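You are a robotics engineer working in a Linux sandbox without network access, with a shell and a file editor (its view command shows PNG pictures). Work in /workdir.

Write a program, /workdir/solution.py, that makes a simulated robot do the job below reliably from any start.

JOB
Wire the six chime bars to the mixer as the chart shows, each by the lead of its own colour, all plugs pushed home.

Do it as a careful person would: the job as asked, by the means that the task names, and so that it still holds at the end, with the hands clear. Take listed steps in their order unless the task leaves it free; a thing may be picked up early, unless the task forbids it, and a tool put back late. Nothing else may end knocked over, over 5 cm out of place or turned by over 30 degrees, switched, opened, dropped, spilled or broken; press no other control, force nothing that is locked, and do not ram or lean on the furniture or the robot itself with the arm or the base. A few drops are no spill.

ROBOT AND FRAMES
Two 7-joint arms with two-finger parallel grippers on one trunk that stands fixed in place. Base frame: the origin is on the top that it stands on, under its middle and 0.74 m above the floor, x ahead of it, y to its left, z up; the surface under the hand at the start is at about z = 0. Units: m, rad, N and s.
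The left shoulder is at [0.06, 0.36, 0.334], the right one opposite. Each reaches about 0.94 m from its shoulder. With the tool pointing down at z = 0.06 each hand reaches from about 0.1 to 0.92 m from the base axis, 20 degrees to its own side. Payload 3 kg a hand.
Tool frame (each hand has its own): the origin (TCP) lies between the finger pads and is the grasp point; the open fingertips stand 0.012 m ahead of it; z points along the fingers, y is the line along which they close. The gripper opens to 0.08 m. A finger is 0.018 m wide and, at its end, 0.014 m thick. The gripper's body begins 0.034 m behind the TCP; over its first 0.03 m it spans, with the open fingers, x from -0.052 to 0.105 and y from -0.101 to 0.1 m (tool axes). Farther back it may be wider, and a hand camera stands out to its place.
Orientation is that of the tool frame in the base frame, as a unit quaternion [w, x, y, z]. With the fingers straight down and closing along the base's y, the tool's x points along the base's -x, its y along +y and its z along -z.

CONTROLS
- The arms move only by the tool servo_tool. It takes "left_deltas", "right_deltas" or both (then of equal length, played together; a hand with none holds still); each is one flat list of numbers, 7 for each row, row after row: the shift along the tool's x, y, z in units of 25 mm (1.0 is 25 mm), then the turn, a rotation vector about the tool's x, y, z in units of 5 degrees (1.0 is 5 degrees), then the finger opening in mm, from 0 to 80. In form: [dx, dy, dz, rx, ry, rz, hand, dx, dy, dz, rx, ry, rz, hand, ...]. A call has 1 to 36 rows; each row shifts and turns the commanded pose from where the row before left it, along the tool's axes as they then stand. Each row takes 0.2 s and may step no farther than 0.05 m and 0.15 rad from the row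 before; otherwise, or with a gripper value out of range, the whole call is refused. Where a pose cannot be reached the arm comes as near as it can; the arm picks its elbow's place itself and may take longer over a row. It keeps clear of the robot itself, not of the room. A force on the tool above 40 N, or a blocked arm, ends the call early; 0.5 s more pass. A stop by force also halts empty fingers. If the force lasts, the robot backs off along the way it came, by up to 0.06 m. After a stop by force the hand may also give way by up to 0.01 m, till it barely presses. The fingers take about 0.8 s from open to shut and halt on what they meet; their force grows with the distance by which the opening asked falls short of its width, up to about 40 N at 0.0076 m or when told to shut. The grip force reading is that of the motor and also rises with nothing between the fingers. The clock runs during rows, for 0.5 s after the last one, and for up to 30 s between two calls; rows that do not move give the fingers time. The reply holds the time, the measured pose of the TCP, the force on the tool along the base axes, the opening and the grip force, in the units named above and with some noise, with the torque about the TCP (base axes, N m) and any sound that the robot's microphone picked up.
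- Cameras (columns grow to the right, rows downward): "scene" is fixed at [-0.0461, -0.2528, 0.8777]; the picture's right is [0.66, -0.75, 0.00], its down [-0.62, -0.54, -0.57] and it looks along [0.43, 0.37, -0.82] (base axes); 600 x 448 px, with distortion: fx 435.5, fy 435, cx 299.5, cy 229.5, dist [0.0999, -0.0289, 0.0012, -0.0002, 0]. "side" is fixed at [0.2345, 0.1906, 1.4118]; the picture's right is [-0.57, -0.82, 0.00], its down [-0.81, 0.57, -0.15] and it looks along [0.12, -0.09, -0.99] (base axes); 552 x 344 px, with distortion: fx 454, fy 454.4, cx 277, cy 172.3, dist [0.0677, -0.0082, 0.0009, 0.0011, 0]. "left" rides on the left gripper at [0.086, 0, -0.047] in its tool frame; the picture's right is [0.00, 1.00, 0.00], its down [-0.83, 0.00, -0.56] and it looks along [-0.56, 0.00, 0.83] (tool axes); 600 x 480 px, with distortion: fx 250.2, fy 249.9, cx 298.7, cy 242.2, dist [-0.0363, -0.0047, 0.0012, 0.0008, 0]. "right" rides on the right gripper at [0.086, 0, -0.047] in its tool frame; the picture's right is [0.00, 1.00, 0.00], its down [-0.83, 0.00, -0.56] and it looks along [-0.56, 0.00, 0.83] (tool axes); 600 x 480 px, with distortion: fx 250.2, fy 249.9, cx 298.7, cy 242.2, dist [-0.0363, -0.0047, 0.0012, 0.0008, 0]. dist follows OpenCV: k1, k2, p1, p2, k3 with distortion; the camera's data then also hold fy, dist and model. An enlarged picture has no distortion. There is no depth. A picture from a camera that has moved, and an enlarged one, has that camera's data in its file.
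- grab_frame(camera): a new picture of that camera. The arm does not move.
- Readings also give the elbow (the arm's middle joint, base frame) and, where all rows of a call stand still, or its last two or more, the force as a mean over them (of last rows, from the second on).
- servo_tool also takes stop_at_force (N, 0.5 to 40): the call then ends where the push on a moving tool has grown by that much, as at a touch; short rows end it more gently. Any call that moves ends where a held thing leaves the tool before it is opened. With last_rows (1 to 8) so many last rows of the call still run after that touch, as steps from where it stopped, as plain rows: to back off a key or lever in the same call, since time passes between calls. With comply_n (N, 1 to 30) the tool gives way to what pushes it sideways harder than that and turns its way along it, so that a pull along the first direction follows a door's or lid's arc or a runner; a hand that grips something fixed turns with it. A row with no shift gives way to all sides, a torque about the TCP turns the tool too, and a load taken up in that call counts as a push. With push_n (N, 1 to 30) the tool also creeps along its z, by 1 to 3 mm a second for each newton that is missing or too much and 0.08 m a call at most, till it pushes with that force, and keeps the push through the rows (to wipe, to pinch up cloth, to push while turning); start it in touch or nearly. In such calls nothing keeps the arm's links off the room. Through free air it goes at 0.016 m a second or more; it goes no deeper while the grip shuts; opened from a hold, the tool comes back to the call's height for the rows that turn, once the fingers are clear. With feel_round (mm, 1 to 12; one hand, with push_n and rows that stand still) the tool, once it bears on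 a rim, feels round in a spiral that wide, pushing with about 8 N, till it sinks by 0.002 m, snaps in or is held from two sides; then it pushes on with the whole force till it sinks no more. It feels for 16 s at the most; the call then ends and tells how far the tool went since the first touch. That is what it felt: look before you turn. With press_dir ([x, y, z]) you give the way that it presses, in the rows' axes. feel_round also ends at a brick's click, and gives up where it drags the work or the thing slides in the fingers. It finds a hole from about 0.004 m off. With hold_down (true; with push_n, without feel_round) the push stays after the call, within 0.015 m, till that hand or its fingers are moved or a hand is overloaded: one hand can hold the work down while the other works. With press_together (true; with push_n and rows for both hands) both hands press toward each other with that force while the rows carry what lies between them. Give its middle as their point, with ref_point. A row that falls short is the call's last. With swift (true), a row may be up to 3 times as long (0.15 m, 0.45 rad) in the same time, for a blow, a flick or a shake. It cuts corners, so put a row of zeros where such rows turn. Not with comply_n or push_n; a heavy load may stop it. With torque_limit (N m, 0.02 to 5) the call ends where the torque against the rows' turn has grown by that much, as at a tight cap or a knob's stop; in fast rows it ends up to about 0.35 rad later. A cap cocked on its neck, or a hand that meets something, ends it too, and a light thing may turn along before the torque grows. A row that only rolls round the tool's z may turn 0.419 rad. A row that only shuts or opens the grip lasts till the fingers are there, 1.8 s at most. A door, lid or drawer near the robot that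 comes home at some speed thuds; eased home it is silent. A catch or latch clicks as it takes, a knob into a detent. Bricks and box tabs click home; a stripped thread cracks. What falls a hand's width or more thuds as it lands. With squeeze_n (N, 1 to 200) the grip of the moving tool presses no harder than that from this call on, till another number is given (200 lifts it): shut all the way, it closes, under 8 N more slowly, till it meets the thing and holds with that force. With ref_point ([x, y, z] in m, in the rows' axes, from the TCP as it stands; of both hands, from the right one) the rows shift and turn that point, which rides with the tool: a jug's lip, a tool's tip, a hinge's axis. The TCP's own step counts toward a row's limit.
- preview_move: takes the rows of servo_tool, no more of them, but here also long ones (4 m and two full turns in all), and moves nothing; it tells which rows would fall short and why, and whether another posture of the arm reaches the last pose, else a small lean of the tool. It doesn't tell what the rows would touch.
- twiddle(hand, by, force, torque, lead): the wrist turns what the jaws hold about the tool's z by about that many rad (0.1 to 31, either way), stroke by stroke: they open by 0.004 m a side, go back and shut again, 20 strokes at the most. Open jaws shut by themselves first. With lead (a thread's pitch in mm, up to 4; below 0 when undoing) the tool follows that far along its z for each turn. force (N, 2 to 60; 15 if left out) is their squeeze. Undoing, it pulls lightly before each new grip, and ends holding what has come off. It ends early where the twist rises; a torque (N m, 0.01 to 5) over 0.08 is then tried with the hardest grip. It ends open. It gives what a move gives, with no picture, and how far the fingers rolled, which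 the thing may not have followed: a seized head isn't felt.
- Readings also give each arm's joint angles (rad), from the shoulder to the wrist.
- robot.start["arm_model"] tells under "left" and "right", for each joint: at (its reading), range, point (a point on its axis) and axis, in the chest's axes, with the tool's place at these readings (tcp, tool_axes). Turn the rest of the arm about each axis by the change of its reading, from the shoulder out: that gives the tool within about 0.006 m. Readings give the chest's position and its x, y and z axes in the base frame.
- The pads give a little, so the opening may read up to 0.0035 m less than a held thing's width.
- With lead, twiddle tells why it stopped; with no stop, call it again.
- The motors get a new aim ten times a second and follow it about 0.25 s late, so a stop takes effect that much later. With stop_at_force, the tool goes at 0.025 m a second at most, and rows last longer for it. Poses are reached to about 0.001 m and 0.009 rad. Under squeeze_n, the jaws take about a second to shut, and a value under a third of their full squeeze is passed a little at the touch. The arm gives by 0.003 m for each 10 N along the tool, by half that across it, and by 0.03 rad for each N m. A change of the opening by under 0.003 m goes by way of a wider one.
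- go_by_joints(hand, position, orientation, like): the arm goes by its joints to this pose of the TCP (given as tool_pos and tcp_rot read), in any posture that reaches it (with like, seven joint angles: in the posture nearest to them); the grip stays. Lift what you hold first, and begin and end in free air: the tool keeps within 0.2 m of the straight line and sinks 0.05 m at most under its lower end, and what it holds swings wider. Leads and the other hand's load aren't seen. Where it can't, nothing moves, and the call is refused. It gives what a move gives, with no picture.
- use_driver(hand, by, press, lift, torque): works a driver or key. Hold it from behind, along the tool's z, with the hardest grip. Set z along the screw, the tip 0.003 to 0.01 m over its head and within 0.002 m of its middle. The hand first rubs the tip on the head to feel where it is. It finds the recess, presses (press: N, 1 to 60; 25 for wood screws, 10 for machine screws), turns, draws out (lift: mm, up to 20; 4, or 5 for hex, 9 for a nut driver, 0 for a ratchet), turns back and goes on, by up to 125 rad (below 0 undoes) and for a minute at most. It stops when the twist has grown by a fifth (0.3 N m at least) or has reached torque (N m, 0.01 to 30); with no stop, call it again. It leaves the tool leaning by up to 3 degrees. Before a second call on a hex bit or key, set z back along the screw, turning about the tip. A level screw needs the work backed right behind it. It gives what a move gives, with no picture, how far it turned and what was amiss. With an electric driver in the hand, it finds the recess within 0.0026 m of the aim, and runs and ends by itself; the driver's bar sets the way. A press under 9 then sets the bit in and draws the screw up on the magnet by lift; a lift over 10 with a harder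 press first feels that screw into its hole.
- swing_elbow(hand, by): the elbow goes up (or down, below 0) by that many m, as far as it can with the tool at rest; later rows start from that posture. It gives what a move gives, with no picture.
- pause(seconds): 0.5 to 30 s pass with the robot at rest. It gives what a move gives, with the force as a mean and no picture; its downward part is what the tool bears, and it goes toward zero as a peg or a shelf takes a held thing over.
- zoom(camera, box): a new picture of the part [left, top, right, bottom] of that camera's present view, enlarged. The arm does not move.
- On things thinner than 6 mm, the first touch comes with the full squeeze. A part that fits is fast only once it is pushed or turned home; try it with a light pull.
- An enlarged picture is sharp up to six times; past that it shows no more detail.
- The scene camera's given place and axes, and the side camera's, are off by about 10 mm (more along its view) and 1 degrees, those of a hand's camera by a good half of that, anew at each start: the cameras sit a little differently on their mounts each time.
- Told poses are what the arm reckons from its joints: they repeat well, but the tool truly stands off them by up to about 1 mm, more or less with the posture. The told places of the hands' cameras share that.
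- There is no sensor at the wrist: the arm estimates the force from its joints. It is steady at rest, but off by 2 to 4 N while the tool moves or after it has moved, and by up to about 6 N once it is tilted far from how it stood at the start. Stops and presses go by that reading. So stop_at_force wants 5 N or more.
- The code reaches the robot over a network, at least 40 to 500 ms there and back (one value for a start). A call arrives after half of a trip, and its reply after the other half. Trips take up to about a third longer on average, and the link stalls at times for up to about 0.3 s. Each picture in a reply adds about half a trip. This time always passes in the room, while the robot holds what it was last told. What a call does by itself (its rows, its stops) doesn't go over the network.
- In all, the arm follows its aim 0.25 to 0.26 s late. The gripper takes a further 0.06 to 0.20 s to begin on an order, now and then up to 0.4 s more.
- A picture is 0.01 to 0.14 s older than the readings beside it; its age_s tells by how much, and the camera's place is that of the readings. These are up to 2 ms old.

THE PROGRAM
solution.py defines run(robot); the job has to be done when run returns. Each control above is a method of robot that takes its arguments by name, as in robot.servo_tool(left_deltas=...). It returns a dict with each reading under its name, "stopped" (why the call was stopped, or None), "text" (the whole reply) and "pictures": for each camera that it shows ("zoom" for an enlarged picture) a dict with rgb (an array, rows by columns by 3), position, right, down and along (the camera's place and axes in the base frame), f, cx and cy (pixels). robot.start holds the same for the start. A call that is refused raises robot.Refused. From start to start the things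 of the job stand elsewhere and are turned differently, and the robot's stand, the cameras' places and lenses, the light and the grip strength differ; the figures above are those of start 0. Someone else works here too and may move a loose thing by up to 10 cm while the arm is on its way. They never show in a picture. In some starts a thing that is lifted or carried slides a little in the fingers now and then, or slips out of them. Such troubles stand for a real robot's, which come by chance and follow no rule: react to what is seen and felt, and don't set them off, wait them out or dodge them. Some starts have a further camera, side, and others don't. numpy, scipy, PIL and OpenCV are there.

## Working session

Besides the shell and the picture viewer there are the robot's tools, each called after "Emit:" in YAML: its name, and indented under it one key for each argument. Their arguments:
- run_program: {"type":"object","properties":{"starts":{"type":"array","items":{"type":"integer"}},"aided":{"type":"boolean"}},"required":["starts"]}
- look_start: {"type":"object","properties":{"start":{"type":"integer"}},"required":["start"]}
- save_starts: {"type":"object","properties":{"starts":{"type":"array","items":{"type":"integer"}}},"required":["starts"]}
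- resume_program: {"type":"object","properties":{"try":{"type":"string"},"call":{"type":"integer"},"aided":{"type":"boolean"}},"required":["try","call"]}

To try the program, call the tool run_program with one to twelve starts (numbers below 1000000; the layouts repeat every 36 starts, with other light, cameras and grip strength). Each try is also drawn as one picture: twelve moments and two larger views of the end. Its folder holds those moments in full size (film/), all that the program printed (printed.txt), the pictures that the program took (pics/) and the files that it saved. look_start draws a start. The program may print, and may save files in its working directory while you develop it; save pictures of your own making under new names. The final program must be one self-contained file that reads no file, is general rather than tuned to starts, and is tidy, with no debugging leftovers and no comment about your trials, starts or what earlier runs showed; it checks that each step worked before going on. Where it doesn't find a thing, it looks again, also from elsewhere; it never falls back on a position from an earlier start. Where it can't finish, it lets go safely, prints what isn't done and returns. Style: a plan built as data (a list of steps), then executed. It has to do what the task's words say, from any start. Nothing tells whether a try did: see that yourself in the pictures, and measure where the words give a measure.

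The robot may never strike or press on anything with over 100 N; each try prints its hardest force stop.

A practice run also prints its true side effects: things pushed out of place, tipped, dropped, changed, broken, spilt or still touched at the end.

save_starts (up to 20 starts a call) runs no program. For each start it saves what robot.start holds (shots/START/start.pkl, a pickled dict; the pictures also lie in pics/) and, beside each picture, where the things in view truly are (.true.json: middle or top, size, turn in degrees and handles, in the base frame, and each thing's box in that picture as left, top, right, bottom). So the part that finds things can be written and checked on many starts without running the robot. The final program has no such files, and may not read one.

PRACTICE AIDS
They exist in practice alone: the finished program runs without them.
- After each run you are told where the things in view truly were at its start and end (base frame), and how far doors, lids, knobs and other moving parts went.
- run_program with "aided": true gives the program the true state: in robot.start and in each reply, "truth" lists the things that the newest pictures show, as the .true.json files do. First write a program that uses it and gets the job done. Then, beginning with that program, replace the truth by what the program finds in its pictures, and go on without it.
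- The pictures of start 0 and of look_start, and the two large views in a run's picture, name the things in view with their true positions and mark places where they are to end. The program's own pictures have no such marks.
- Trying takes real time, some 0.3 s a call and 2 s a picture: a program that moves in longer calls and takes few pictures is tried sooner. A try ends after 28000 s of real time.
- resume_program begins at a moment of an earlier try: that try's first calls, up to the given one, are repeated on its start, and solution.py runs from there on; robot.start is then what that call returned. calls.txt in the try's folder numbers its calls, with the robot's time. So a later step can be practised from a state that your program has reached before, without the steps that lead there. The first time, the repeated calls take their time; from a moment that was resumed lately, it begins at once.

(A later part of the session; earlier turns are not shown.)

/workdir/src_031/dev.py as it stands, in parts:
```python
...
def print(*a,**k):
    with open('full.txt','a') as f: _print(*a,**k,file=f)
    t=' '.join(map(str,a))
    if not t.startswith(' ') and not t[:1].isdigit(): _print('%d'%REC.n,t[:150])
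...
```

Emit:
run_program:
  starts: [147,216,228,219,242,249,217,223,224,229,236,246]

```text
start 147: the program ran to its end; ended at 1047 s after 559 calls; force stops 0; side effects: none; picture: runs/032_start147/film.png
truly, at the start (base frame, m): red pickup lead middle [0.315, -0.179, 0.003]; red jack plug middle [0.316, 0.059, 0.007], turned 177.0 degrees; red jack plug middle [0.314, -0.417, 0.007], turned 175.0 degrees; orange pickup lead middle [0.178, -0.144, 0.003]; orange jack plug middle [0.167, 0.094, 0.007], turned 168.0 degrees; orange jack plug middle [0.189, -0.382, 0.007], turned 7.0 degrees; yellow pickup lead middle [0.399, -0.182, 0.003]; yellow jack plug middle [0.389, 0.056, 0.007], turned 180.0 degrees; yellow jack plug middle [0.409, -0.42, 0.007], turned 176.0 degrees; green pickup lead middle [0.287, -0.28, 0.003]; green jack plug middle [0.295, -0.518, 0.007], turned 13.0 degrees; green jack plug middle [0.28, -0.042, 0.007], turned 7.0 degrees; blue pickup lead middle [0.354, -0.162, 0.003]; blue jack plug middle [0.354, -0.4, 0.007], turned 14.0 degrees; blue jack plug middle [0.354, 0.076, 0.007], turned 173.0 degrees; purple pickup lead middle [0.247, -0.08, 0.003]
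truly, at the end (base frame, m): red pickup lead middle [0.341, 0.039, 0.016]; red jack plug middle [0.453, 0.17, 0.036], turned 86.0 degrees; red jack plug middle [0.453, -0.097, 0.036], turned -89.0 degrees; orange pickup lead middle [0.34, -0.037, 0.024]; orange jack plug middle [0.453, 0.1, 0.036], turned -85.0 degrees; orange jack plug middle [0.453, -0.168, 0.036], turned -90.0 degrees; yellow pickup lead middle [0.326, -0.027, 0.018]; yellow jack plug middle [0.453, 0.03, 0.036], turned 86.0 degrees; yellow jack plug middle [0.453, -0.063, 0.036], turned -91.0 degrees; green pickup lead middle [0.339, -0.32, 0.02]; green jack plug middle [0.453, -0.33, 0.036], turned -91.0 degrees; green jack plug middle [0.453, -0.237, 0.036], turned 87.0 degrees; blue pickup lead middle [0.348, -0.25, 0.015]; blue jack plug middle [0.453, -0.4, 0.036], turned -90.0 degrees; blue jack plug middle [0.453, -0.133, 0.036], turned 72.0 degrees; purple pickup lead middle [0.339, -0.338, 0.019]
All six leads are wired.

start 216: the program ran to its end; ended at 1624 s after 878 calls; force stops 1, the hardest at 40 N; side effects: none; picture: runs/032_start216/film.png
truly, at the start (base frame, m): red pickup lead middle [0.438, 0.226, 0.003]; red jack plug middle [0.434, 0.464, 0.007], turned 178.0 degrees; red jack plug middle [0.441, -0.012, 0.007], turned 176.0 degrees; orange pickup lead middle [0.296, 0.224, 0.003]; orange jack plug middle [0.295, 0.462, 0.007], turned 166.0 degrees; orange jack plug middle [0.297, -0.014, 0.007], turned 5.0 degrees; yellow pickup lead middle [0.39, 0.191, 0.003]; yellow jack plug middle [0.388, 0.428, 0.007], turned -179.0 degrees; yellow jack plug middle [0.396, -0.046, 0.007], turned -6.0 degrees; green pickup lead middle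 [0.369, 0.029, 0.004]; green jack plug middle [0.304, -0.198, 0.007], turned 167.0 degrees; green jack plug middle [0.42, 0.257, 0.007], turned -2.0 degrees; blue pickup lead middle [0.375, 0.056, 0.004]; blue jack plug middle [0.377, -0.181, 0.007], turned -180.0 degrees; blue jack plug middle [0.365, 0.292, 0.007], turned -2.0 degrees; purple pickup lead middle [0.212, 0.049, 0.003]
truly, at the end (base frame, m): red pickup lead middle [0.403, 0.237, 0.026]; red jack plug middle [0.453, 0.42, 0.036], turned -78.0 degrees; red jack plug middle [0.453, 0.152, 0.036], turned -91.0 degrees; orange pickup lead middle [0.341, 0.214, 0.018]; orange jack plug middle [0.453, 0.35, 0.036], turned 90.0 degrees; orange jack plug middle [0.453, 0.083, 0.036], turned -87.0 degrees; yellow pickup lead middle [0.398, 0.162, 0.03]; yellow jack plug middle [0.453, 0.28, 0.036], turned 91.0 degrees; yellow jack plug middle [0.453, 0.187, 0.036], turned 91.0 degrees; green pickup lead middle [0.375, 0.0, 0.018]; green jack plug middle [0.453, -0.08, 0.036], turned -90.0 degrees; green jack plug middle [0.453, 0.013, 0.036], turned 89.0 degrees; blue pickup lead middle [0.346, -0.006, 0.016]; blue jack plug middle [0.453, -0.15, 0.036], turned -89.0 degrees; blue jack plug middle [0.453, 0.118, 0.036], turned -91.0 degrees; purple pickup lead middle [0.341, -0.09, 0.017]
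plug into the red bar: the left hand didn't get down to the table
move the yellow plug: the fingers didn't get down beside the yellow plug
plug into input 1: the fingers didn't get down beside the yellow plug
plug into input 1: the fingers didn't get down beside the yellow plug
plug into input 1: the fingers didn't get down beside the yellow plug
drag the green cable: the fingers didn't get the green cable
All six leads are wired.

start 228: the program ran to its end; ended at 1463 s after 743 calls; force stops 0; side effects: none; picture: runs/032_start228/film.png
truly, at the start (base frame, m): red pickup lead middle [0.37, 0.224, 0.004]; red jack plug middle [0.306, 0.453, 0.007], turned -162.0 degrees; red jack plug middle [0.433, -0.006, 0.007], turned 3.0 degrees; orange pickup lead middle [0.195, -0.048, 0.003]; orange jack plug middle [0.199, 0.19, 0.007], turned 2.0 degrees; orange jack plug middle [0.182, -0.285, 0.007], turned 177.0 degrees; yellow pickup lead middle [0.414, 0.08, 0.003]; yellow jack plug middle [0.438, 0.317, 0.007], turned 169.0 degrees; yellow jack plug middle [0.393, -0.157, 0.007], turned 171.0 degrees; green pickup lead middle [0.245, 0.153, 0.003]; green jack plug middle [0.285, -0.081, 0.007], turned 20.0 degrees; green jack plug middle [0.204, 0.388, 0.007], turned 20.0 degrees; blue pickup lead middle [0.354, 0.149, 0.004]; blue jack plug middle [0.36, -0.089, 0.007], turned 2.0 degrees; blue jack plug middle [0.348, 0.387, 0.007], turned -163.0 degrees; purple pickup lead middle [0.31, 0.029, 0.003]
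truly, at the end (base frame, m): red pickup lead middle [0.366, 0.253, 0.024]; red jack plug middle [0.453, 0.42, 0.036], turned 90.0 degrees; red jack plug middle [0.453, 0.152, 0.036], turned -83.0 degrees; orange pickup lead middle [0.34, 0.214, 0.023]; orange jack plug middle [0.453, 0.083, 0.036], turned 110.0 degrees; orange jack plug middle [0.453, 0.35, 0.036], turned -89.0 degrees; yellow pickup lead middle [0.372, 0.199, 0.012]; yellow jack plug middle [0.453, 0.28, 0.036], turned -59.0 degrees; yellow jack plug middle [0.453, 0.188, 0.036], turned -90.0 degrees; green pickup lead middle [0.323, -0.042, 0.019]; green jack plug middle [0.453, -0.08, 0.036], turned 92.0 degrees; green jack plug middle [0.453, 0.013, 0.036], turned 165.0 degrees; blue pickup lead middle [0.356, 0.014, 0.022]; blue jack plug middle [0.453, -0.15, 0.036], turned -91.0 degrees; blue jack plug middle [0.453, 0.118, 0.036], turned 89.0 degrees; purple pickup lead middle [0.341, -0.09, 0.017]
plug into the orange bar: the left hand didn't get over the orange plug
plug into the orange bar: the left hand didn't get down to the table
plug into the orange bar: the left hand didn't get down to the table
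plug into the orange bar: the left hand didn't get down to the table
All six leads are wired.

start 219: the program ran to its end; ended at 1070 s after 630 calls; force stops 0; side effects: none; picture: runs/032_start219/film.png
truly, at the start (base frame, m): red pickup lead middle [0.315, -0.179, 0.003]; red jack plug middle [0.316, 0.059, 0.007], turned 177.0 degrees; red jack plug middle [0.314, -0.417, 0.007], turned 175.0 degrees; orange pickup lead middle [0.178, -0.144, 0.003]; orange jack plug middle [0.167, 0.094, 0.007], turned 168.0 degrees; orange jack plug middle [0.189, -0.382, 0.007], turned 7.0 degrees; yellow pickup lead middle [0.399, -0.182, 0.003]; yellow jack plug middle [0.389, 0.056, 0.007], turned 180.0 degrees; yellow jack plug middle [0.409, -0.42, 0.007], turned 176.0 degrees; green pickup lead middle [0.287, -0.28, 0.003]; green jack plug middle [0.295, -0.518, 0.007], turned 13.0 degrees; green jack plug middle [0.28, -0.042, 0.007], turned 7.0 degrees; blue pickup lead middle [0.354, -0.162, 0.003]; blue jack plug middle [0.354, -0.4, 0.007], turned 14.0 degrees; blue jack plug middle [0.354, 0.076, 0.007], turned 173.0 degrees; purple pickup lead middle [0.247, -0.08, 0.003]
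truly, at the end (base frame, m): red pickup lead middle [0.341, 0.038, 0.017]; red jack plug middle [0.453, 0.17, 0.036], turned -96.0 degrees; red jack plug middle [0.453, -0.098, 0.036], turned -86.0 degrees; orange pickup lead middle [0.34, -0.037, 0.024]; orange jack plug middle [0.453, 0.1, 0.036], turned -88.0 degrees; orange jack plug middle [0.453, -0.168, 0.036], turned -85.0 degrees; yellow pickup lead middle [0.327, -0.029, 0.018]; yellow jack plug middle [0.453, 0.03, 0.036], turned 88.0 degrees; yellow jack plug middle [0.453, -0.063, 0.036], turned -91.0 degrees; green pickup lead middle [0.328, -0.295, 0.018]; green jack plug middle [0.453, -0.33, 0.036], turned -86.0 degrees; green jack plug middle [0.453, -0.237, 0.036], turned -85.0 degrees; blue pickup lead middle [0.344, -0.253, 0.019]; blue jack plug middle [0.453, -0.4, 0.036], turned -90.0 degrees; blue jack plug middle [0.453, -0.133, 0.036], turned 87.0 degrees; purple pickup lead middle [0.339, -0.341, 0.024]
plug into input 1: the right hand didn't get over the yellow plug
plug into the green bar: the right hand didn't get down to the table
plug into the green bar: the right hand didn't get down to the table
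All six leads are wired.

start 242: the program ran to its end; ended at 1062 s after 600 calls; force stops 0; side effects: none; picture: runs/032_start242/film.png
truly, at the start (base frame, m): red pickup lead middle [0.317, -0.104, 0.003]; red jack plug middle [0.315, 0.134, 0.007], turned 178.0 degrees; red jack plug middle [0.319, -0.342, 0.007], turned 176.0 degrees; orange pickup lead middle [0.181, -0.023, 0.003]; orange jack plug middle [0.152, 0.213, 0.007], turned 173.0 degrees; orange jack plug middle [0.21, -0.259, 0.007], turned 12.0 degrees; yellow pickup lead middle [0.4, 0.019, 0.003]; yellow jack plug middle [0.363, 0.251, 0.007], turned 127.0 degrees; yellow jack plug middle [0.418, -0.214, 0.007], turned 1.0 degrees; green pickup lead middle [0.282, -0.173, 0.003]; green jack plug middle [0.286, -0.411, 0.007], turned 11.0 degrees; green jack plug middle [0.279, 0.064, 0.007], turned 14.0 degrees; blue pickup lead middle [0.382, -0.016, 0.004]; blue jack plug middle [0.363, -0.253, 0.007], turned 0.0 degrees; blue jack plug middle [0.437, 0.214, 0.007], turned 161.0 degrees; purple pickup lead middle [0.26, -0.069, 0.003]
truly, at the end (base frame, m): red pickup lead middle [0.341, 0.088, 0.017]; red jack plug middle [0.453, 0.22, 0.036], turned -86.0 degrees; red jack plug middle [0.453, -0.047, 0.036], turned -88.0 degrees; orange pickup lead middle [0.341, 0.013, 0.02]; orange jack plug middle [0.453, 0.15, 0.036], turned -88.0 degrees; orange jack plug middle [0.453, -0.118, 0.036], turned -90.0 degrees; yellow pickup lead middle [0.392, -0.017, 0.022]; yellow jack plug middle [0.453, 0.08, 0.036], turned 90.0 degrees; yellow jack plug middle [0.453, -0.013, 0.036], turned 92.0 degrees; green pickup lead middle [0.324, -0.241, 0.017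]; green jack plug middle [0.453, -0.28, 0.036], turned 90.0 degrees; green jack plug middle [0.453, -0.188, 0.036], turned 90.0 degrees; blue pickup lead middle [0.343, -0.208, 0.016]; blue jack plug middle [0.453, -0.35, 0.036], turned 91.0 degrees; blue jack plug middle [0.453, -0.082, 0.036], turned 89.0 degrees; purple pickup lead middle [0.34, -0.291, 0.023]
plug into the green bar: the left hand didn't get over the green plug
All six leads are wired.

start 249: the program ran to its end; ended at 1284 s after 599 calls; force stops 1, the hardest at 40 N; side effects: none; picture: runs/032_start249/film.png
truly, at the start (base frame, m): red pickup lead middle [0.316, 0.026, 0.003]; red jack plug middle [0.314, 0.264, 0.007], turned 178.0 degrees; red jack plug middle [0.318, -0.212, 0.007], turned 175.0 degrees; orange pickup lead middle [0.192, -0.196, 0.003]; orange jack plug middle [0.152, 0.037, 0.007], turned 16.0 degrees; orange jack plug middle [0.201, -0.434, 0.007], turned 179.0 degrees; yellow pickup lead middle [0.421, -0.046, 0.003]; yellow jack plug middle [0.416, 0.192, 0.007], turned 179.0 degrees; yellow jack plug middle [0.427, -0.284, 0.007], turned 175.0 degrees; green pickup lead middle [0.273, -0.188, 0.003]; green jack plug middle [0.272, -0.426, 0.007], turned 11.0 degrees; green jack plug middle [0.275, 0.049, 0.007], turned 5.0 degrees; blue pickup lead middle [0.365, -0.031, 0.003]; blue jack plug middle [0.362, -0.269, 0.007], turned 12.0 degrees; blue jack plug middle [0.369, 0.207, 0.007], turned 171.0 degrees; purple pickup lead middle [0.217, -0.083, 0.003]
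truly, at the end (base frame, m): red pickup lead middle [0.34, 0.087, 0.02]; red jack plug middle [0.453, 0.22, 0.036], turned 87.0 degrees; red jack plug middle [0.453, -0.048, 0.036], turned -90.0 degrees; orange pickup lead middle [0.339, 0.019, 0.026]; orange jack plug middle [0.453, 0.15, 0.036], turned -90.0 degrees; orange jack plug middle [0.453, -0.118, 0.036], turned -90.0 degrees; yellow pickup lead middle [0.33, 0.013, 0.016]; yellow jack plug middle [0.453, 0.08, 0.036], turned 83.0 degrees; yellow jack plug middle [0.453, -0.013, 0.036], turned -90.0 degrees; green pickup lead middle [0.324, -0.241, 0.017]; green jack plug middle [0.453, -0.28, 0.036], turned 92.0 degrees; green jack plug middle [0.453, -0.188, 0.036], turned -90.0 degrees; blue pickup lead middle [0.351, -0.196, 0.016]; blue jack plug middle [0.453, -0.35, 0.036], turned -90.0 degrees; blue jack plug middle [0.453, -0.083, 0.036], turned 90.0 degrees; purple pickup lead middle [0.339, -0.289, 0.023]
All six leads are wired.

start 217: the program ran to its end; ended at 1102 s after 618 calls; force stops 0; side effects: none; picture: runs/032_start217/film.png
truly, at the start (base frame, m): red pickup lead middle [0.281, 0.153, 0.003]; red jack plug middle [0.231, 0.381, 0.007], turned 5.0 degrees; red jack plug middle [0.307, -0.077, 0.007], turned 171.0 degrees; orange pickup lead middle [0.157, 0.008, 0.003]; orange jack plug middle [0.159, 0.246, 0.007], turned 165.0 degrees; orange jack plug middle [0.155, -0.23, 0.007], turned 4.0 degrees; yellow pickup lead middle [0.357, -0.015, 0.003]; yellow jack plug middle [0.332, 0.219, 0.007], turned 178.0 degrees; yellow jack plug middle [0.371, -0.249, 0.007], turned -4.0 degrees; green pickup lead middle [0.262, 0.023, 0.004];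 green jack plug middle [0.248, -0.215, 0.007], turned -180.0 degrees; green jack plug middle [0.308, 0.255, 0.007], turned -21.0 degrees; blue pickup lead middle [0.35, 0.075, 0.004]; blue jack plug middle [0.305, -0.159, 0.007], turned -5.0 degrees; blue jack plug middle [0.398, 0.308, 0.007], turned 172.0 degrees; purple pickup lead middle [0.203, 0.09, 0.003]
truly, at the end (base frame, m): red pickup lead middle [0.292, 0.233, 0.017]; red jack plug middle [0.403, 0.37, 0.036], turned -89.0 degrees; red jack plug middle [0.403, 0.102, 0.036], turned -90.0 degrees; orange pickup lead middle [0.291, 0.164, 0.018]; orange jack plug middle [0.403, 0.3, 0.036], turned -93.0 degrees; orange jack plug middle [0.403, 0.032, 0.036], turned -89.0 degrees; yellow pickup lead middle [0.332, 0.123, 0.014]; yellow jack plug middle [0.403, 0.23, 0.036], turned 89.0 degrees; yellow jack plug middle [0.403, 0.137, 0.036], turned -88.0 degrees; green pickup lead middle [0.274, -0.091, 0.019]; green jack plug middle [0.403, -0.13, 0.036], turned 90.0 degrees; green jack plug middle [0.403, -0.038, 0.036], turned 90.0 degrees; blue pickup lead middle [0.325, -0.027, 0.021]; blue jack plug middle [0.403, -0.2, 0.036], turned -91.0 degrees; blue jack plug middle [0.403, 0.067, 0.036], turned -90.0 degrees; purple pickup lead middle [0.289, -0.141, 0.027]
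plug into the yellow bar: the fingers didn't get down beside the yellow plug
All six leads are wired.

start 223: the program ran to its end; ended at 1289 s after 652 calls; force stops 0; side effects: none; picture: runs/032_start223/film.png
truly, at the start (base frame, m): red pickup lead middle [0.377, 0.21, 0.003]; red jack plug middle [0.543, 0.38, 0.007], turned 133.0 degrees; red jack plug middle [0.211, 0.039, 0.007], turned 131.0 degrees; orange pickup lead middle [0.324, 0.341, 0.003]; orange jack plug middle [0.493, 0.508, 0.007], turned 120.0 degrees; orange jack plug middle [0.155, 0.173, 0.007], turned -41.0 degrees; yellow pickup lead middle [0.391, 0.097, 0.003]; yellow jack plug middle [0.564, 0.261, 0.007], turned 131.0 degrees; yellow jack plug middle [0.218, -0.066, 0.007], turned 127.0 degrees; green pickup lead middle [0.332, 0.216, 0.003]; green jack plug middle [0.164, 0.048, 0.007], turned -34.0 degrees; green jack plug middle [0.501, 0.385, 0.007], turned -40.0 degrees; blue pickup lead middle [0.321, 0.096, 0.003]; blue jack plug middle [0.155, -0.075, 0.007], turned -31.0 degrees; blue jack plug middle [0.486, 0.268, 0.007], turned 128.0 degrees; purple pickup lead middle [0.273, 0.236, 0.003]
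truly, at the end (base frame, m): red pickup lead middle [0.518, 0.317, 0.017]; red jack plug middle [0.688, 0.33, 0.036], turned 44.0 degrees; red jack plug middle [0.499, 0.141, 0.036], turned -134.0 degrees; orange pickup lead middle [0.461, 0.263, 0.023]; orange jack plug middle [0.638, 0.281, 0.036], turned -134.0 degrees; orange jack plug middle [0.449, 0.092, 0.036], turned -135.0 degrees; yellow pickup lead middle [0.457, 0.277, 0.018]; yellow jack plug middle [0.589, 0.231, 0.036], turned -134.0 degrees; yellow jack plug middle [0.524, 0.166, 0.036], turned -135.0 degrees; green pickup lead middle [0.326, 0.061, 0.022]; green jack plug middle [0.334, -0.023, 0.036], turned -135.0 degrees; green jack plug middle [0.4, 0.042, 0.036], turned -137.0 degrees; blue pickup lead middle [0.312, 0.057, 0.026]; blue jack plug middle [0.285, -0.073, 0.036], turned 47.0 degrees; blue jack plug middle [0.474, 0.116, 0.036], turned -134.0 degrees; purple pickup lead middle [0.249, 0.049, 0.017]
move the orange plug: the right hand didn't get over the orange plug
drag the orange cable: the right hand didn't get down to the table
drag the orange cable: the right hand didn't get down to the table
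All six leads are wired.

start 224: the program ran to its end; ended at 1194 s after 634 calls; force stops 0; side effects: none; picture: runs/032_start224/film.png
truly, at the start (base frame, m): red pickup lead middle [0.499, 0.18, 0.003]; red jack plug middle [0.666, 0.35, 0.007], turned 133.0 degrees; red jack plug middle [0.332, 0.01, 0.007], turned 131.0 degrees; orange pickup lead middle [0.329, 0.362, 0.003]; orange jack plug middle [0.501, 0.527, 0.007], turned 119.0 degrees; orange jack plug middle [0.157, 0.197, 0.007], turned -41.0 degrees; yellow pickup lead middle [0.407, 0.129, 0.003]; yellow jack plug middle [0.577, 0.296, 0.007], turned 132.0 degrees; yellow jack plug middle [0.238, -0.038, 0.007], turned 128.0 degrees; green pickup lead middle [0.351, 0.24, 0.003]; green jack plug middle [0.185, 0.069, 0.007], turned -33.0 degrees; green jack plug middle [0.517, 0.41, 0.007], turned -39.0 degrees; blue pickup lead middle [0.318, 0.086, 0.003]; blue jack plug middle [0.149, -0.082, 0.007], turned -33.0 degrees; blue jack plug middle [0.486, 0.254, 0.007], turned 127.0 degrees; purple pickup lead middle [0.264, 0.243, 0.003]
truly, at the end (base frame, m): red pickup lead middle [0.513, 0.313, 0.016]; red jack plug middle [0.688, 0.33, 0.036], turned 43.0 degrees; red jack plug middle [0.499, 0.141, 0.036], turned 47.0 degrees; orange pickup lead middle [0.46, 0.261, 0.02]; orange jack plug middle [0.639, 0.281, 0.036], turned 43.0 degrees; orange jack plug middle [0.449, 0.092, 0.036], turned 47.0 degrees; yellow pickup lead middle [0.455, 0.25, 0.021]; yellow jack plug middle [0.589, 0.231, 0.036], turned 44.0 degrees; yellow jack plug middle [0.524, 0.166, 0.036], turned -135.0 degrees; green pickup lead middle [0.267, 0.091, 0.017]; green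 jack plug middle [0.334, -0.023, 0.036], turned -139.0 degrees; green jack plug middle [0.4, 0.042, 0.036], turned -133.0 degrees; blue pickup lead middle [0.305, 0.105, 0.016]; blue jack plug middle [0.285, -0.073, 0.036], turned -136.0 degrees; blue jack plug middle [0.474, 0.116, 0.036], turned 40.0 degrees; purple pickup lead middle [0.248, 0.05, 0.023]
plug into input 4: the left hand didn't get to [0.33 0.36 0.17]
All six leads are wired.

start 229: the program ran to its end; ended at 1194 s after 686 calls; force stops 0; side effects: none; picture: runs/032_start229/film.png
truly, at the start (base frame, m): red pickup lead middle [0.354, -0.076, 0.004]; red jack plug middle [0.372, 0.161, 0.007], turned 178.0 degrees; red jack plug middle [0.345, -0.314, 0.007], turned -2.0 degrees; orange pickup lead middle [0.138, 0.003, 0.003]; orange jack plug middle [0.158, 0.24, 0.007], turned 161.0 degrees; orange jack plug middle [0.119, -0.234, 0.007], turned 0.0 degrees; yellow pickup lead middle [0.348, 0.114, 0.003]; yellow jack plug middle [0.303, 0.347, 0.007], turned -174.0 degrees; yellow jack plug middle [0.386, -0.12, 0.007], turned 180.0 degrees; green pickup lead middle [0.254, -0.034, 0.003]; green jack plug middle [0.268, -0.272, 0.007], turned 15.0 degrees; green jack plug middle [0.24, 0.203, 0.007], turned 9.0 degrees; blue pickup lead middle [0.394, -0.055, 0.003]; blue jack plug middle [0.392, -0.293, 0.007], turned 96.0 degrees; blue jack plug middle [0.396, 0.183, 0.007], turned 154.0 degrees; purple pickup lead middle [0.201, 0.061, 0.003]
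truly, at the end (base frame, m): red pickup lead middle [0.295, 0.178, 0.02]; red jack plug middle [0.403, 0.32, 0.036], turned 90.0 degrees; red jack plug middle [0.403, 0.052, 0.036], turned 90.0 degrees; orange pickup lead middle [0.29, 0.111, 0.022]; orange jack plug middle [0.403, 0.25, 0.036], turned -92.0 degrees; orange jack plug middle [0.403, -0.018, 0.036], turned -90.0 degrees; yellow pickup lead middle [0.295, 0.116, 0.017]; yellow jack plug middle [0.403, 0.18, 0.036], turned 90.0 degrees; yellow jack plug middle [0.403, 0.087, 0.036], turned -87.0 degrees; green pickup lead middle [0.276, -0.125, 0.017]; green jack plug middle [0.403, -0.18, 0.036], turned -90.0 degrees; green jack plug middle [0.403, -0.087, 0.036], turned -90.0 degrees; blue pickup lead middle [0.302, -0.095, 0.019]; blue jack plug middle [0.403, -0.25, 0.036], turned -91.0 degrees; blue jack plug middle [0.403, 0.018, 0.036], turned -81.0 degrees; purple pickup lead middle [0.291, -0.19, 0.02]
plug into input 6: the fingers didn't get down beside the green plug
All six leads are wired.

start 236: the program ran to its end; ended at 1877 s after 845 calls; force stops 1, the hardest at 40 N; side effects: none; picture: runs/032_start236/film.png
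truly, at the start (base frame, m): red pickup lead middle [0.268, -0.038, 0.003]; red jack plug middle [0.268, 0.2, 0.007], turned 177.0 degrees; red jack plug middle [0.268, -0.276, 0.007], turned 173.0 degrees; orange pickup lead middle [0.13, 0.026, 0.003]; orange jack plug middle [0.152, 0.263, 0.007], turned 160.0 degrees; orange jack plug middle [0.108, -0.211, 0.007], turned 0.0 degrees; yellow pickup lead middle [0.373, -0.143, 0.003]; yellow jack plug middle [0.36, 0.094, 0.007], turned 10.0 degrees; yellow jack plug middle [0.362, -0.381, 0.007], turned 176.0 degrees; green pickup lead middle [0.221, -0.155, 0.004]; green jack plug middle [0.185, -0.389, 0.007], turned 175.0 degrees; green jack plug middle [0.315, 0.058, 0.007], turned -55.0 degrees; blue pickup lead middle [0.397, 0.053, 0.003]; blue jack plug middle [0.401, -0.185, 0.007], turned 13.0 degrees; blue jack plug middle [0.393, 0.291, 0.007], turned 172.0 degrees; purple pickup lead middle [0.218, -0.014, 0.005]
truly, at the end (base frame, m): red pickup lead middle [0.291, 0.136, 0.015]; red jack plug middle [0.403, 0.27, 0.036], turned 89.0 degrees; red jack plug middle [0.403, 0.003, 0.036], turned -90.0 degrees; orange pickup lead middle [0.291, 0.062, 0.019]; orange jack plug middle [0.403, 0.2, 0.036], turned -87.0 degrees; orange jack plug middle [0.403, -0.068, 0.036], turned -91.0 degrees; yellow pickup lead middle [0.335, 0.038, 0.011]; yellow jack plug middle [0.402, 0.13, 0.036], turned 91.0 degrees; yellow jack plug middle [0.403, 0.037, 0.036], turned 91.0 degrees; green pickup lead middle [0.283, -0.148, 0.02]; green jack plug middle [0.403, -0.23, 0.036], turned 89.0 degrees; green jack plug middle [0.403, -0.138, 0.036], turned 90.0 degrees; blue pickup lead middle [0.291, -0.166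, 0.019]; blue jack plug middle [0.403, -0.3, 0.036], turned -90.0 degrees; blue jack plug middle [0.403, -0.033, 0.036], turned -90.0 degrees; purple pickup lead middle [0.292, -0.233, 0.025]
plug into input 6: the fingers didn't get down beside the green plug
plug into input 6: the fingers didn't get down beside the green plug
move the purple plug: the plug was held back on its way
plug into the purple bar: the plug was held back on its way
plug into the purple bar: the plug was held back on its way
All six leads are wired.

start 246: the program ran to its end; ended at 1250 s after 680 calls; force stops 0; side effects: none; picture: runs/032_start246/film.png
truly, at the start (base frame, m): red pickup lead middle [0.354, 0.067, 0.006]; red jack plug middle [0.314, 0.298, 0.007], turned 2.0 degrees; red jack plug middle [0.367, -0.161, 0.007], turned 176.0 degrees; orange pickup lead middle [0.131, 0.014, 0.003]; orange jack plug middle [0.133, 0.252, 0.007], turned 165.0 degrees; orange jack plug middle [0.129, -0.224, 0.007], turned 4.0 degrees; yellow pickup lead middle [0.381, -0.135, 0.003]; yellow jack plug middle [0.395, 0.102, 0.007], turned 170.0 degrees; yellow jack plug middle [0.367, -0.373, 0.007], turned 173.0 degrees; green pickup lead middle [0.237, -0.031, 0.003]; green jack plug middle [0.23, -0.269, 0.007], turned 10.0 degrees; green jack plug middle [0.245, 0.207, 0.007], turned 4.0 degrees; blue pickup lead middle [0.347, 0.013, 0.003]; blue jack plug middle [0.308, -0.222, 0.007], turned -9.0 degrees; blue jack plug middle [0.383, 0.248, 0.007], turned 176.0 degrees; purple pickup lead middle [0.174, 0.029, 0.003]
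truly, at the end (base frame, m): red pickup lead middle [0.292, 0.129, 0.02]; red jack plug middle [0.403, 0.27, 0.036], turned -90.0 degrees; red jack plug middle [0.403, 0.002, 0.036], turned -90.0 degrees; orange pickup lead middle [0.29, 0.064, 0.02]; orange jack plug middle [0.403, 0.2, 0.036], turned -87.0 degrees; orange jack plug middle [0.403, -0.067, 0.036], turned -91.0 degrees; yellow pickup lead middle [0.357, 0.037, 0.016]; yellow jack plug middle [0.403, 0.13, 0.036], turned 90.0 degrees; yellow jack plug middle [0.403, 0.037, 0.036], turned 90.0 degrees; green pickup lead middle [0.273, -0.182, 0.016]; green jack plug middle [0.403, -0.23, 0.036], turned -98.0 degrees; green jack plug middle [0.403, -0.137, 0.036], turned -89.0 degrees; blue pickup lead middle [0.292, -0.159, 0.016]; blue jack plug middle [0.403, -0.3, 0.036], turned -90.0 degrees; blue jack plug middle [0.403, -0.033, 0.036], turned 88.0 degrees; purple pickup lead middle [0.296, -0.248, 0.023]
plug into the purple bar: the right hand didn't get down to the table
plug into the purple bar: the right hand didn't get down to the table
All six leads are wired.
```

```bash
cd /workdir; ls runs/032_start228 runs/032_start228/film; ls runs/032_start228/pics | tail -5; head -3 runs/032_start228/calls.txt; python3 -c "
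import cv2; print(cv2.imread('runs/032_start228/film.png').shape)"
```

```text
runs/032_start228:
calls.txt
film
film.png
pics
printed.txt
solution.py

runs/032_start228/film:
00_0s.png
01_57s.png
02_92s.png
03_147s.png
04_209s.png
05_342s.png
06_477s.png
07_711s.png
08_834s.png
09_1041s.png
10_1217s.png
11_1463s.png
799_zoom.png
801_zoom.json
801_zoom.png
803_zoom.json
803_zoom.png
1 1.4 s servo_tool
2 2.6 s servo_tool
3 4.4 s go_by_joints
(1000, 1280, 3)
```

View /workdir/runs/032_start236/film.png

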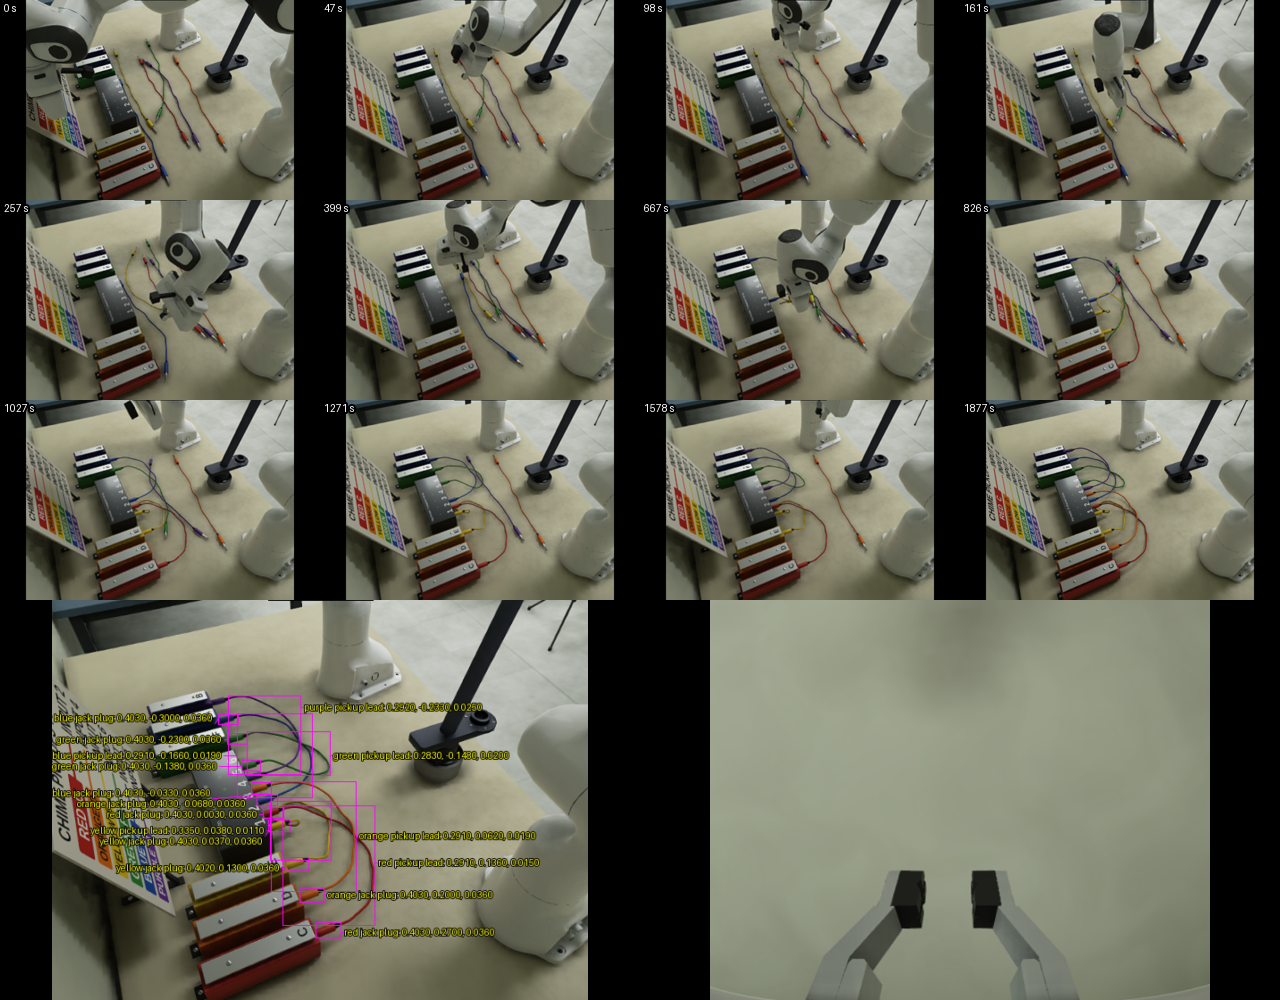

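```bash
cd /workdir; cat > purple.py <<'EOF'
import sys,glob,cv2,numpy as np
rows=[]
for r in sorted(glob.glob('runs/%s_*'%sys.argv[1])):
    z=sorted(glob.glob(r+'/pics/*_zoom.png'),key=lambda f:int(f.split('/')[-1].split('_')[0]))[-12:]
    for k in (0,4):
        im=cv2.resize(cv2.imread(z[k]),(300,240),interpolation=cv2.INTER_AREA)
        cv2.putText(im,r.split('start')[1]+' '+z[k].split('/')[-1][:-9],(4,16),0,0.5,(0,0,0),2); rows.append(im)
while len(rows)%6: rows.append(0*rows[0])
cv2.imwrite('view/a.png',np.vstack([np.hstack(rows[i:i+6]) for i in range(0,len(rows),6)]))
EOF
python3 purple.py 032; grep -c . runs/032_start236/calls.txt; grep -v 'servo_tool$\|zoom$\|pause$\|go_by_joints$\|grab_frame$' runs/032_start236/calls.txt | head
```

```text
843
```

View /workdir/view/a.png

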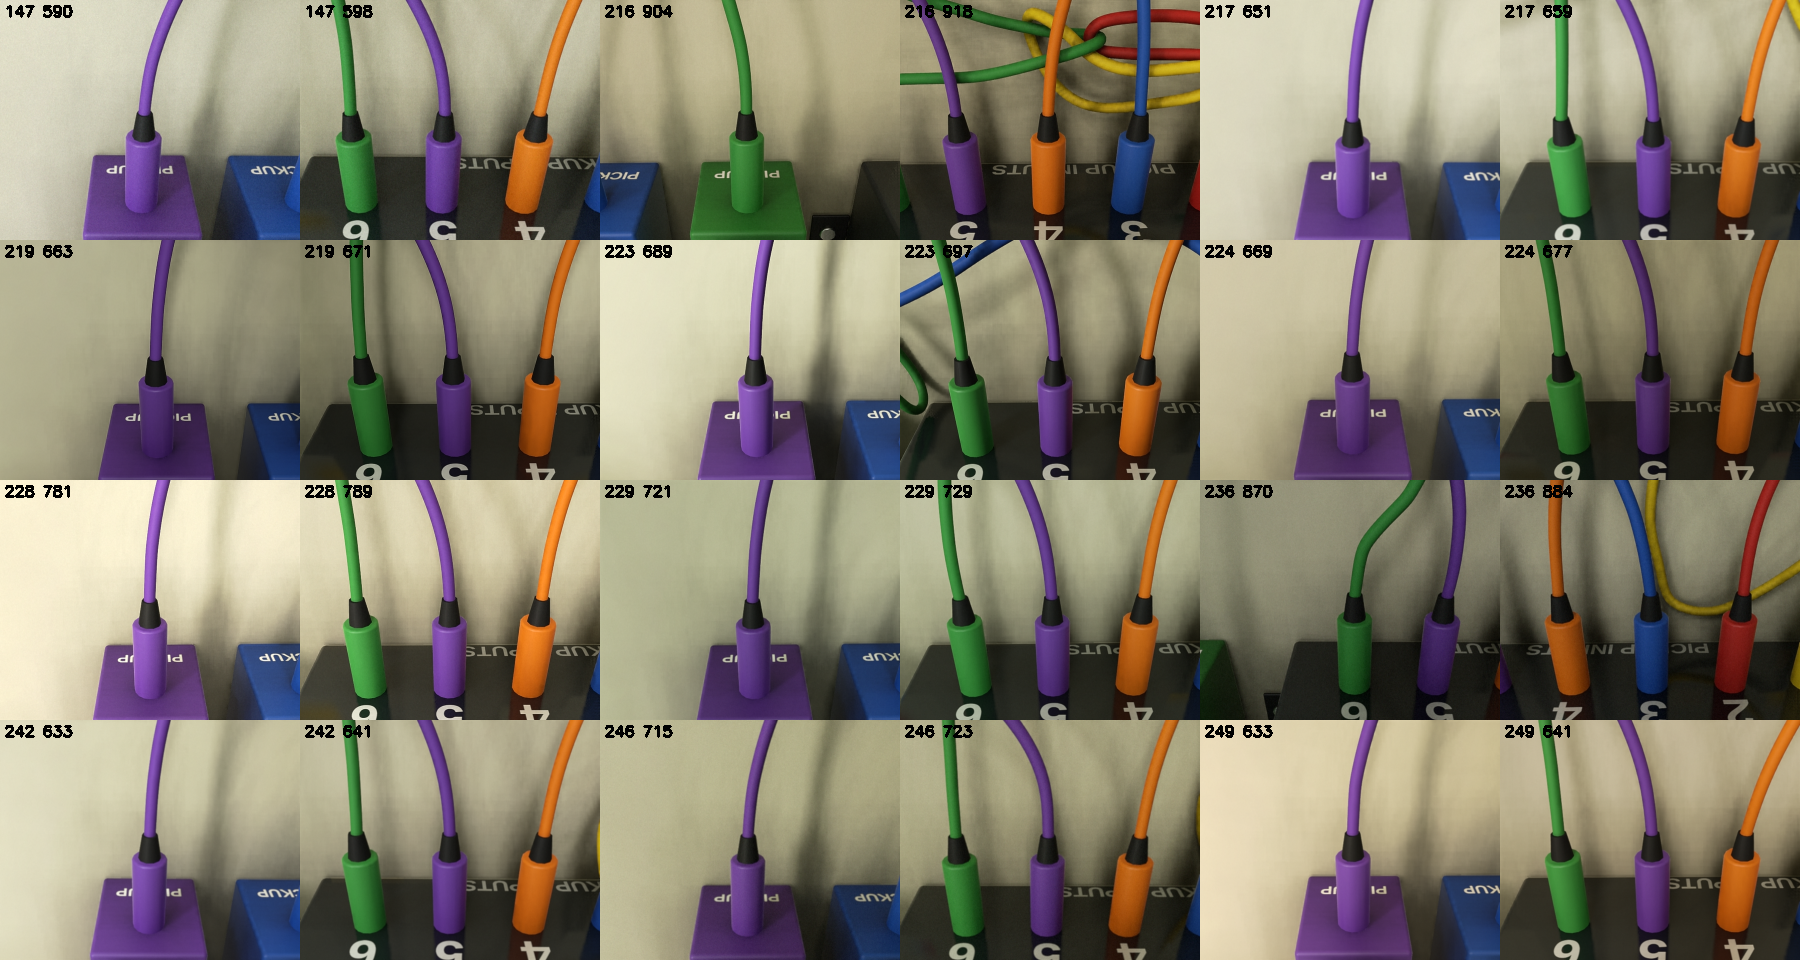

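```bash
cd /workdir; python3 - <<'EOF'
import sys,glob,cv2,numpy as np
rows=[]
for r in ('runs/032_start216','runs/032_start236'):
    z=sorted(glob.glob(r+'/pics/*_zoom.png'),key=lambda f:int(f.split('/')[-1].split('_')[0]))[-16:]
    for f in z:
        im=cv2.resize(cv2.imread(f),(225,180),interpolation=cv2.INTER_AREA)
        cv2.putText(im,r.split('start')[1]+' '+f.split('/')[-1][:-9],(4,16),0,0.5,(0,0,0),2); rows.append(im)
cv2.imwrite('view/a.png',np.vstack([np.hstack(rows[i:i+8]) for i in range(0,len(rows),8)]))
EOF
```

```text
(no output)
```

View /workdir/view/a.png

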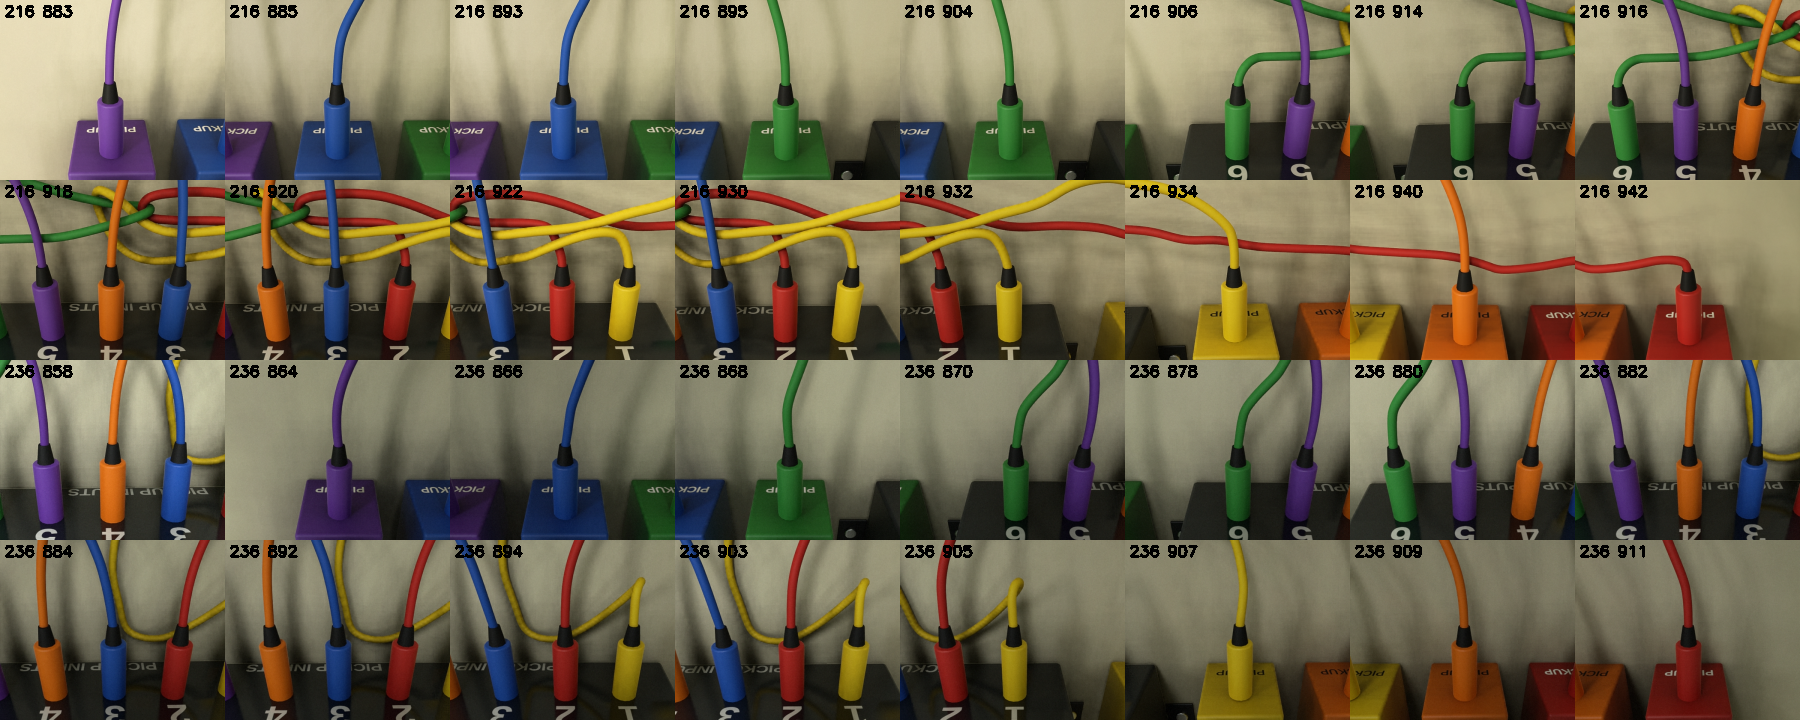

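```bash
cd /workdir && md5sum solution.py final_032.py && wc -l solution.py && python3 -m py_compile solution.py && grep -nE "open\(|pickle|imread|imwrite|truth|np\.load|np\.save" solution.py | head
```

```text
1862916c3ef5948caa5d242573b6547d  solution.py
1862916c3ef5948caa5d242573b6547d  final_032.py
1934 solution.py
```

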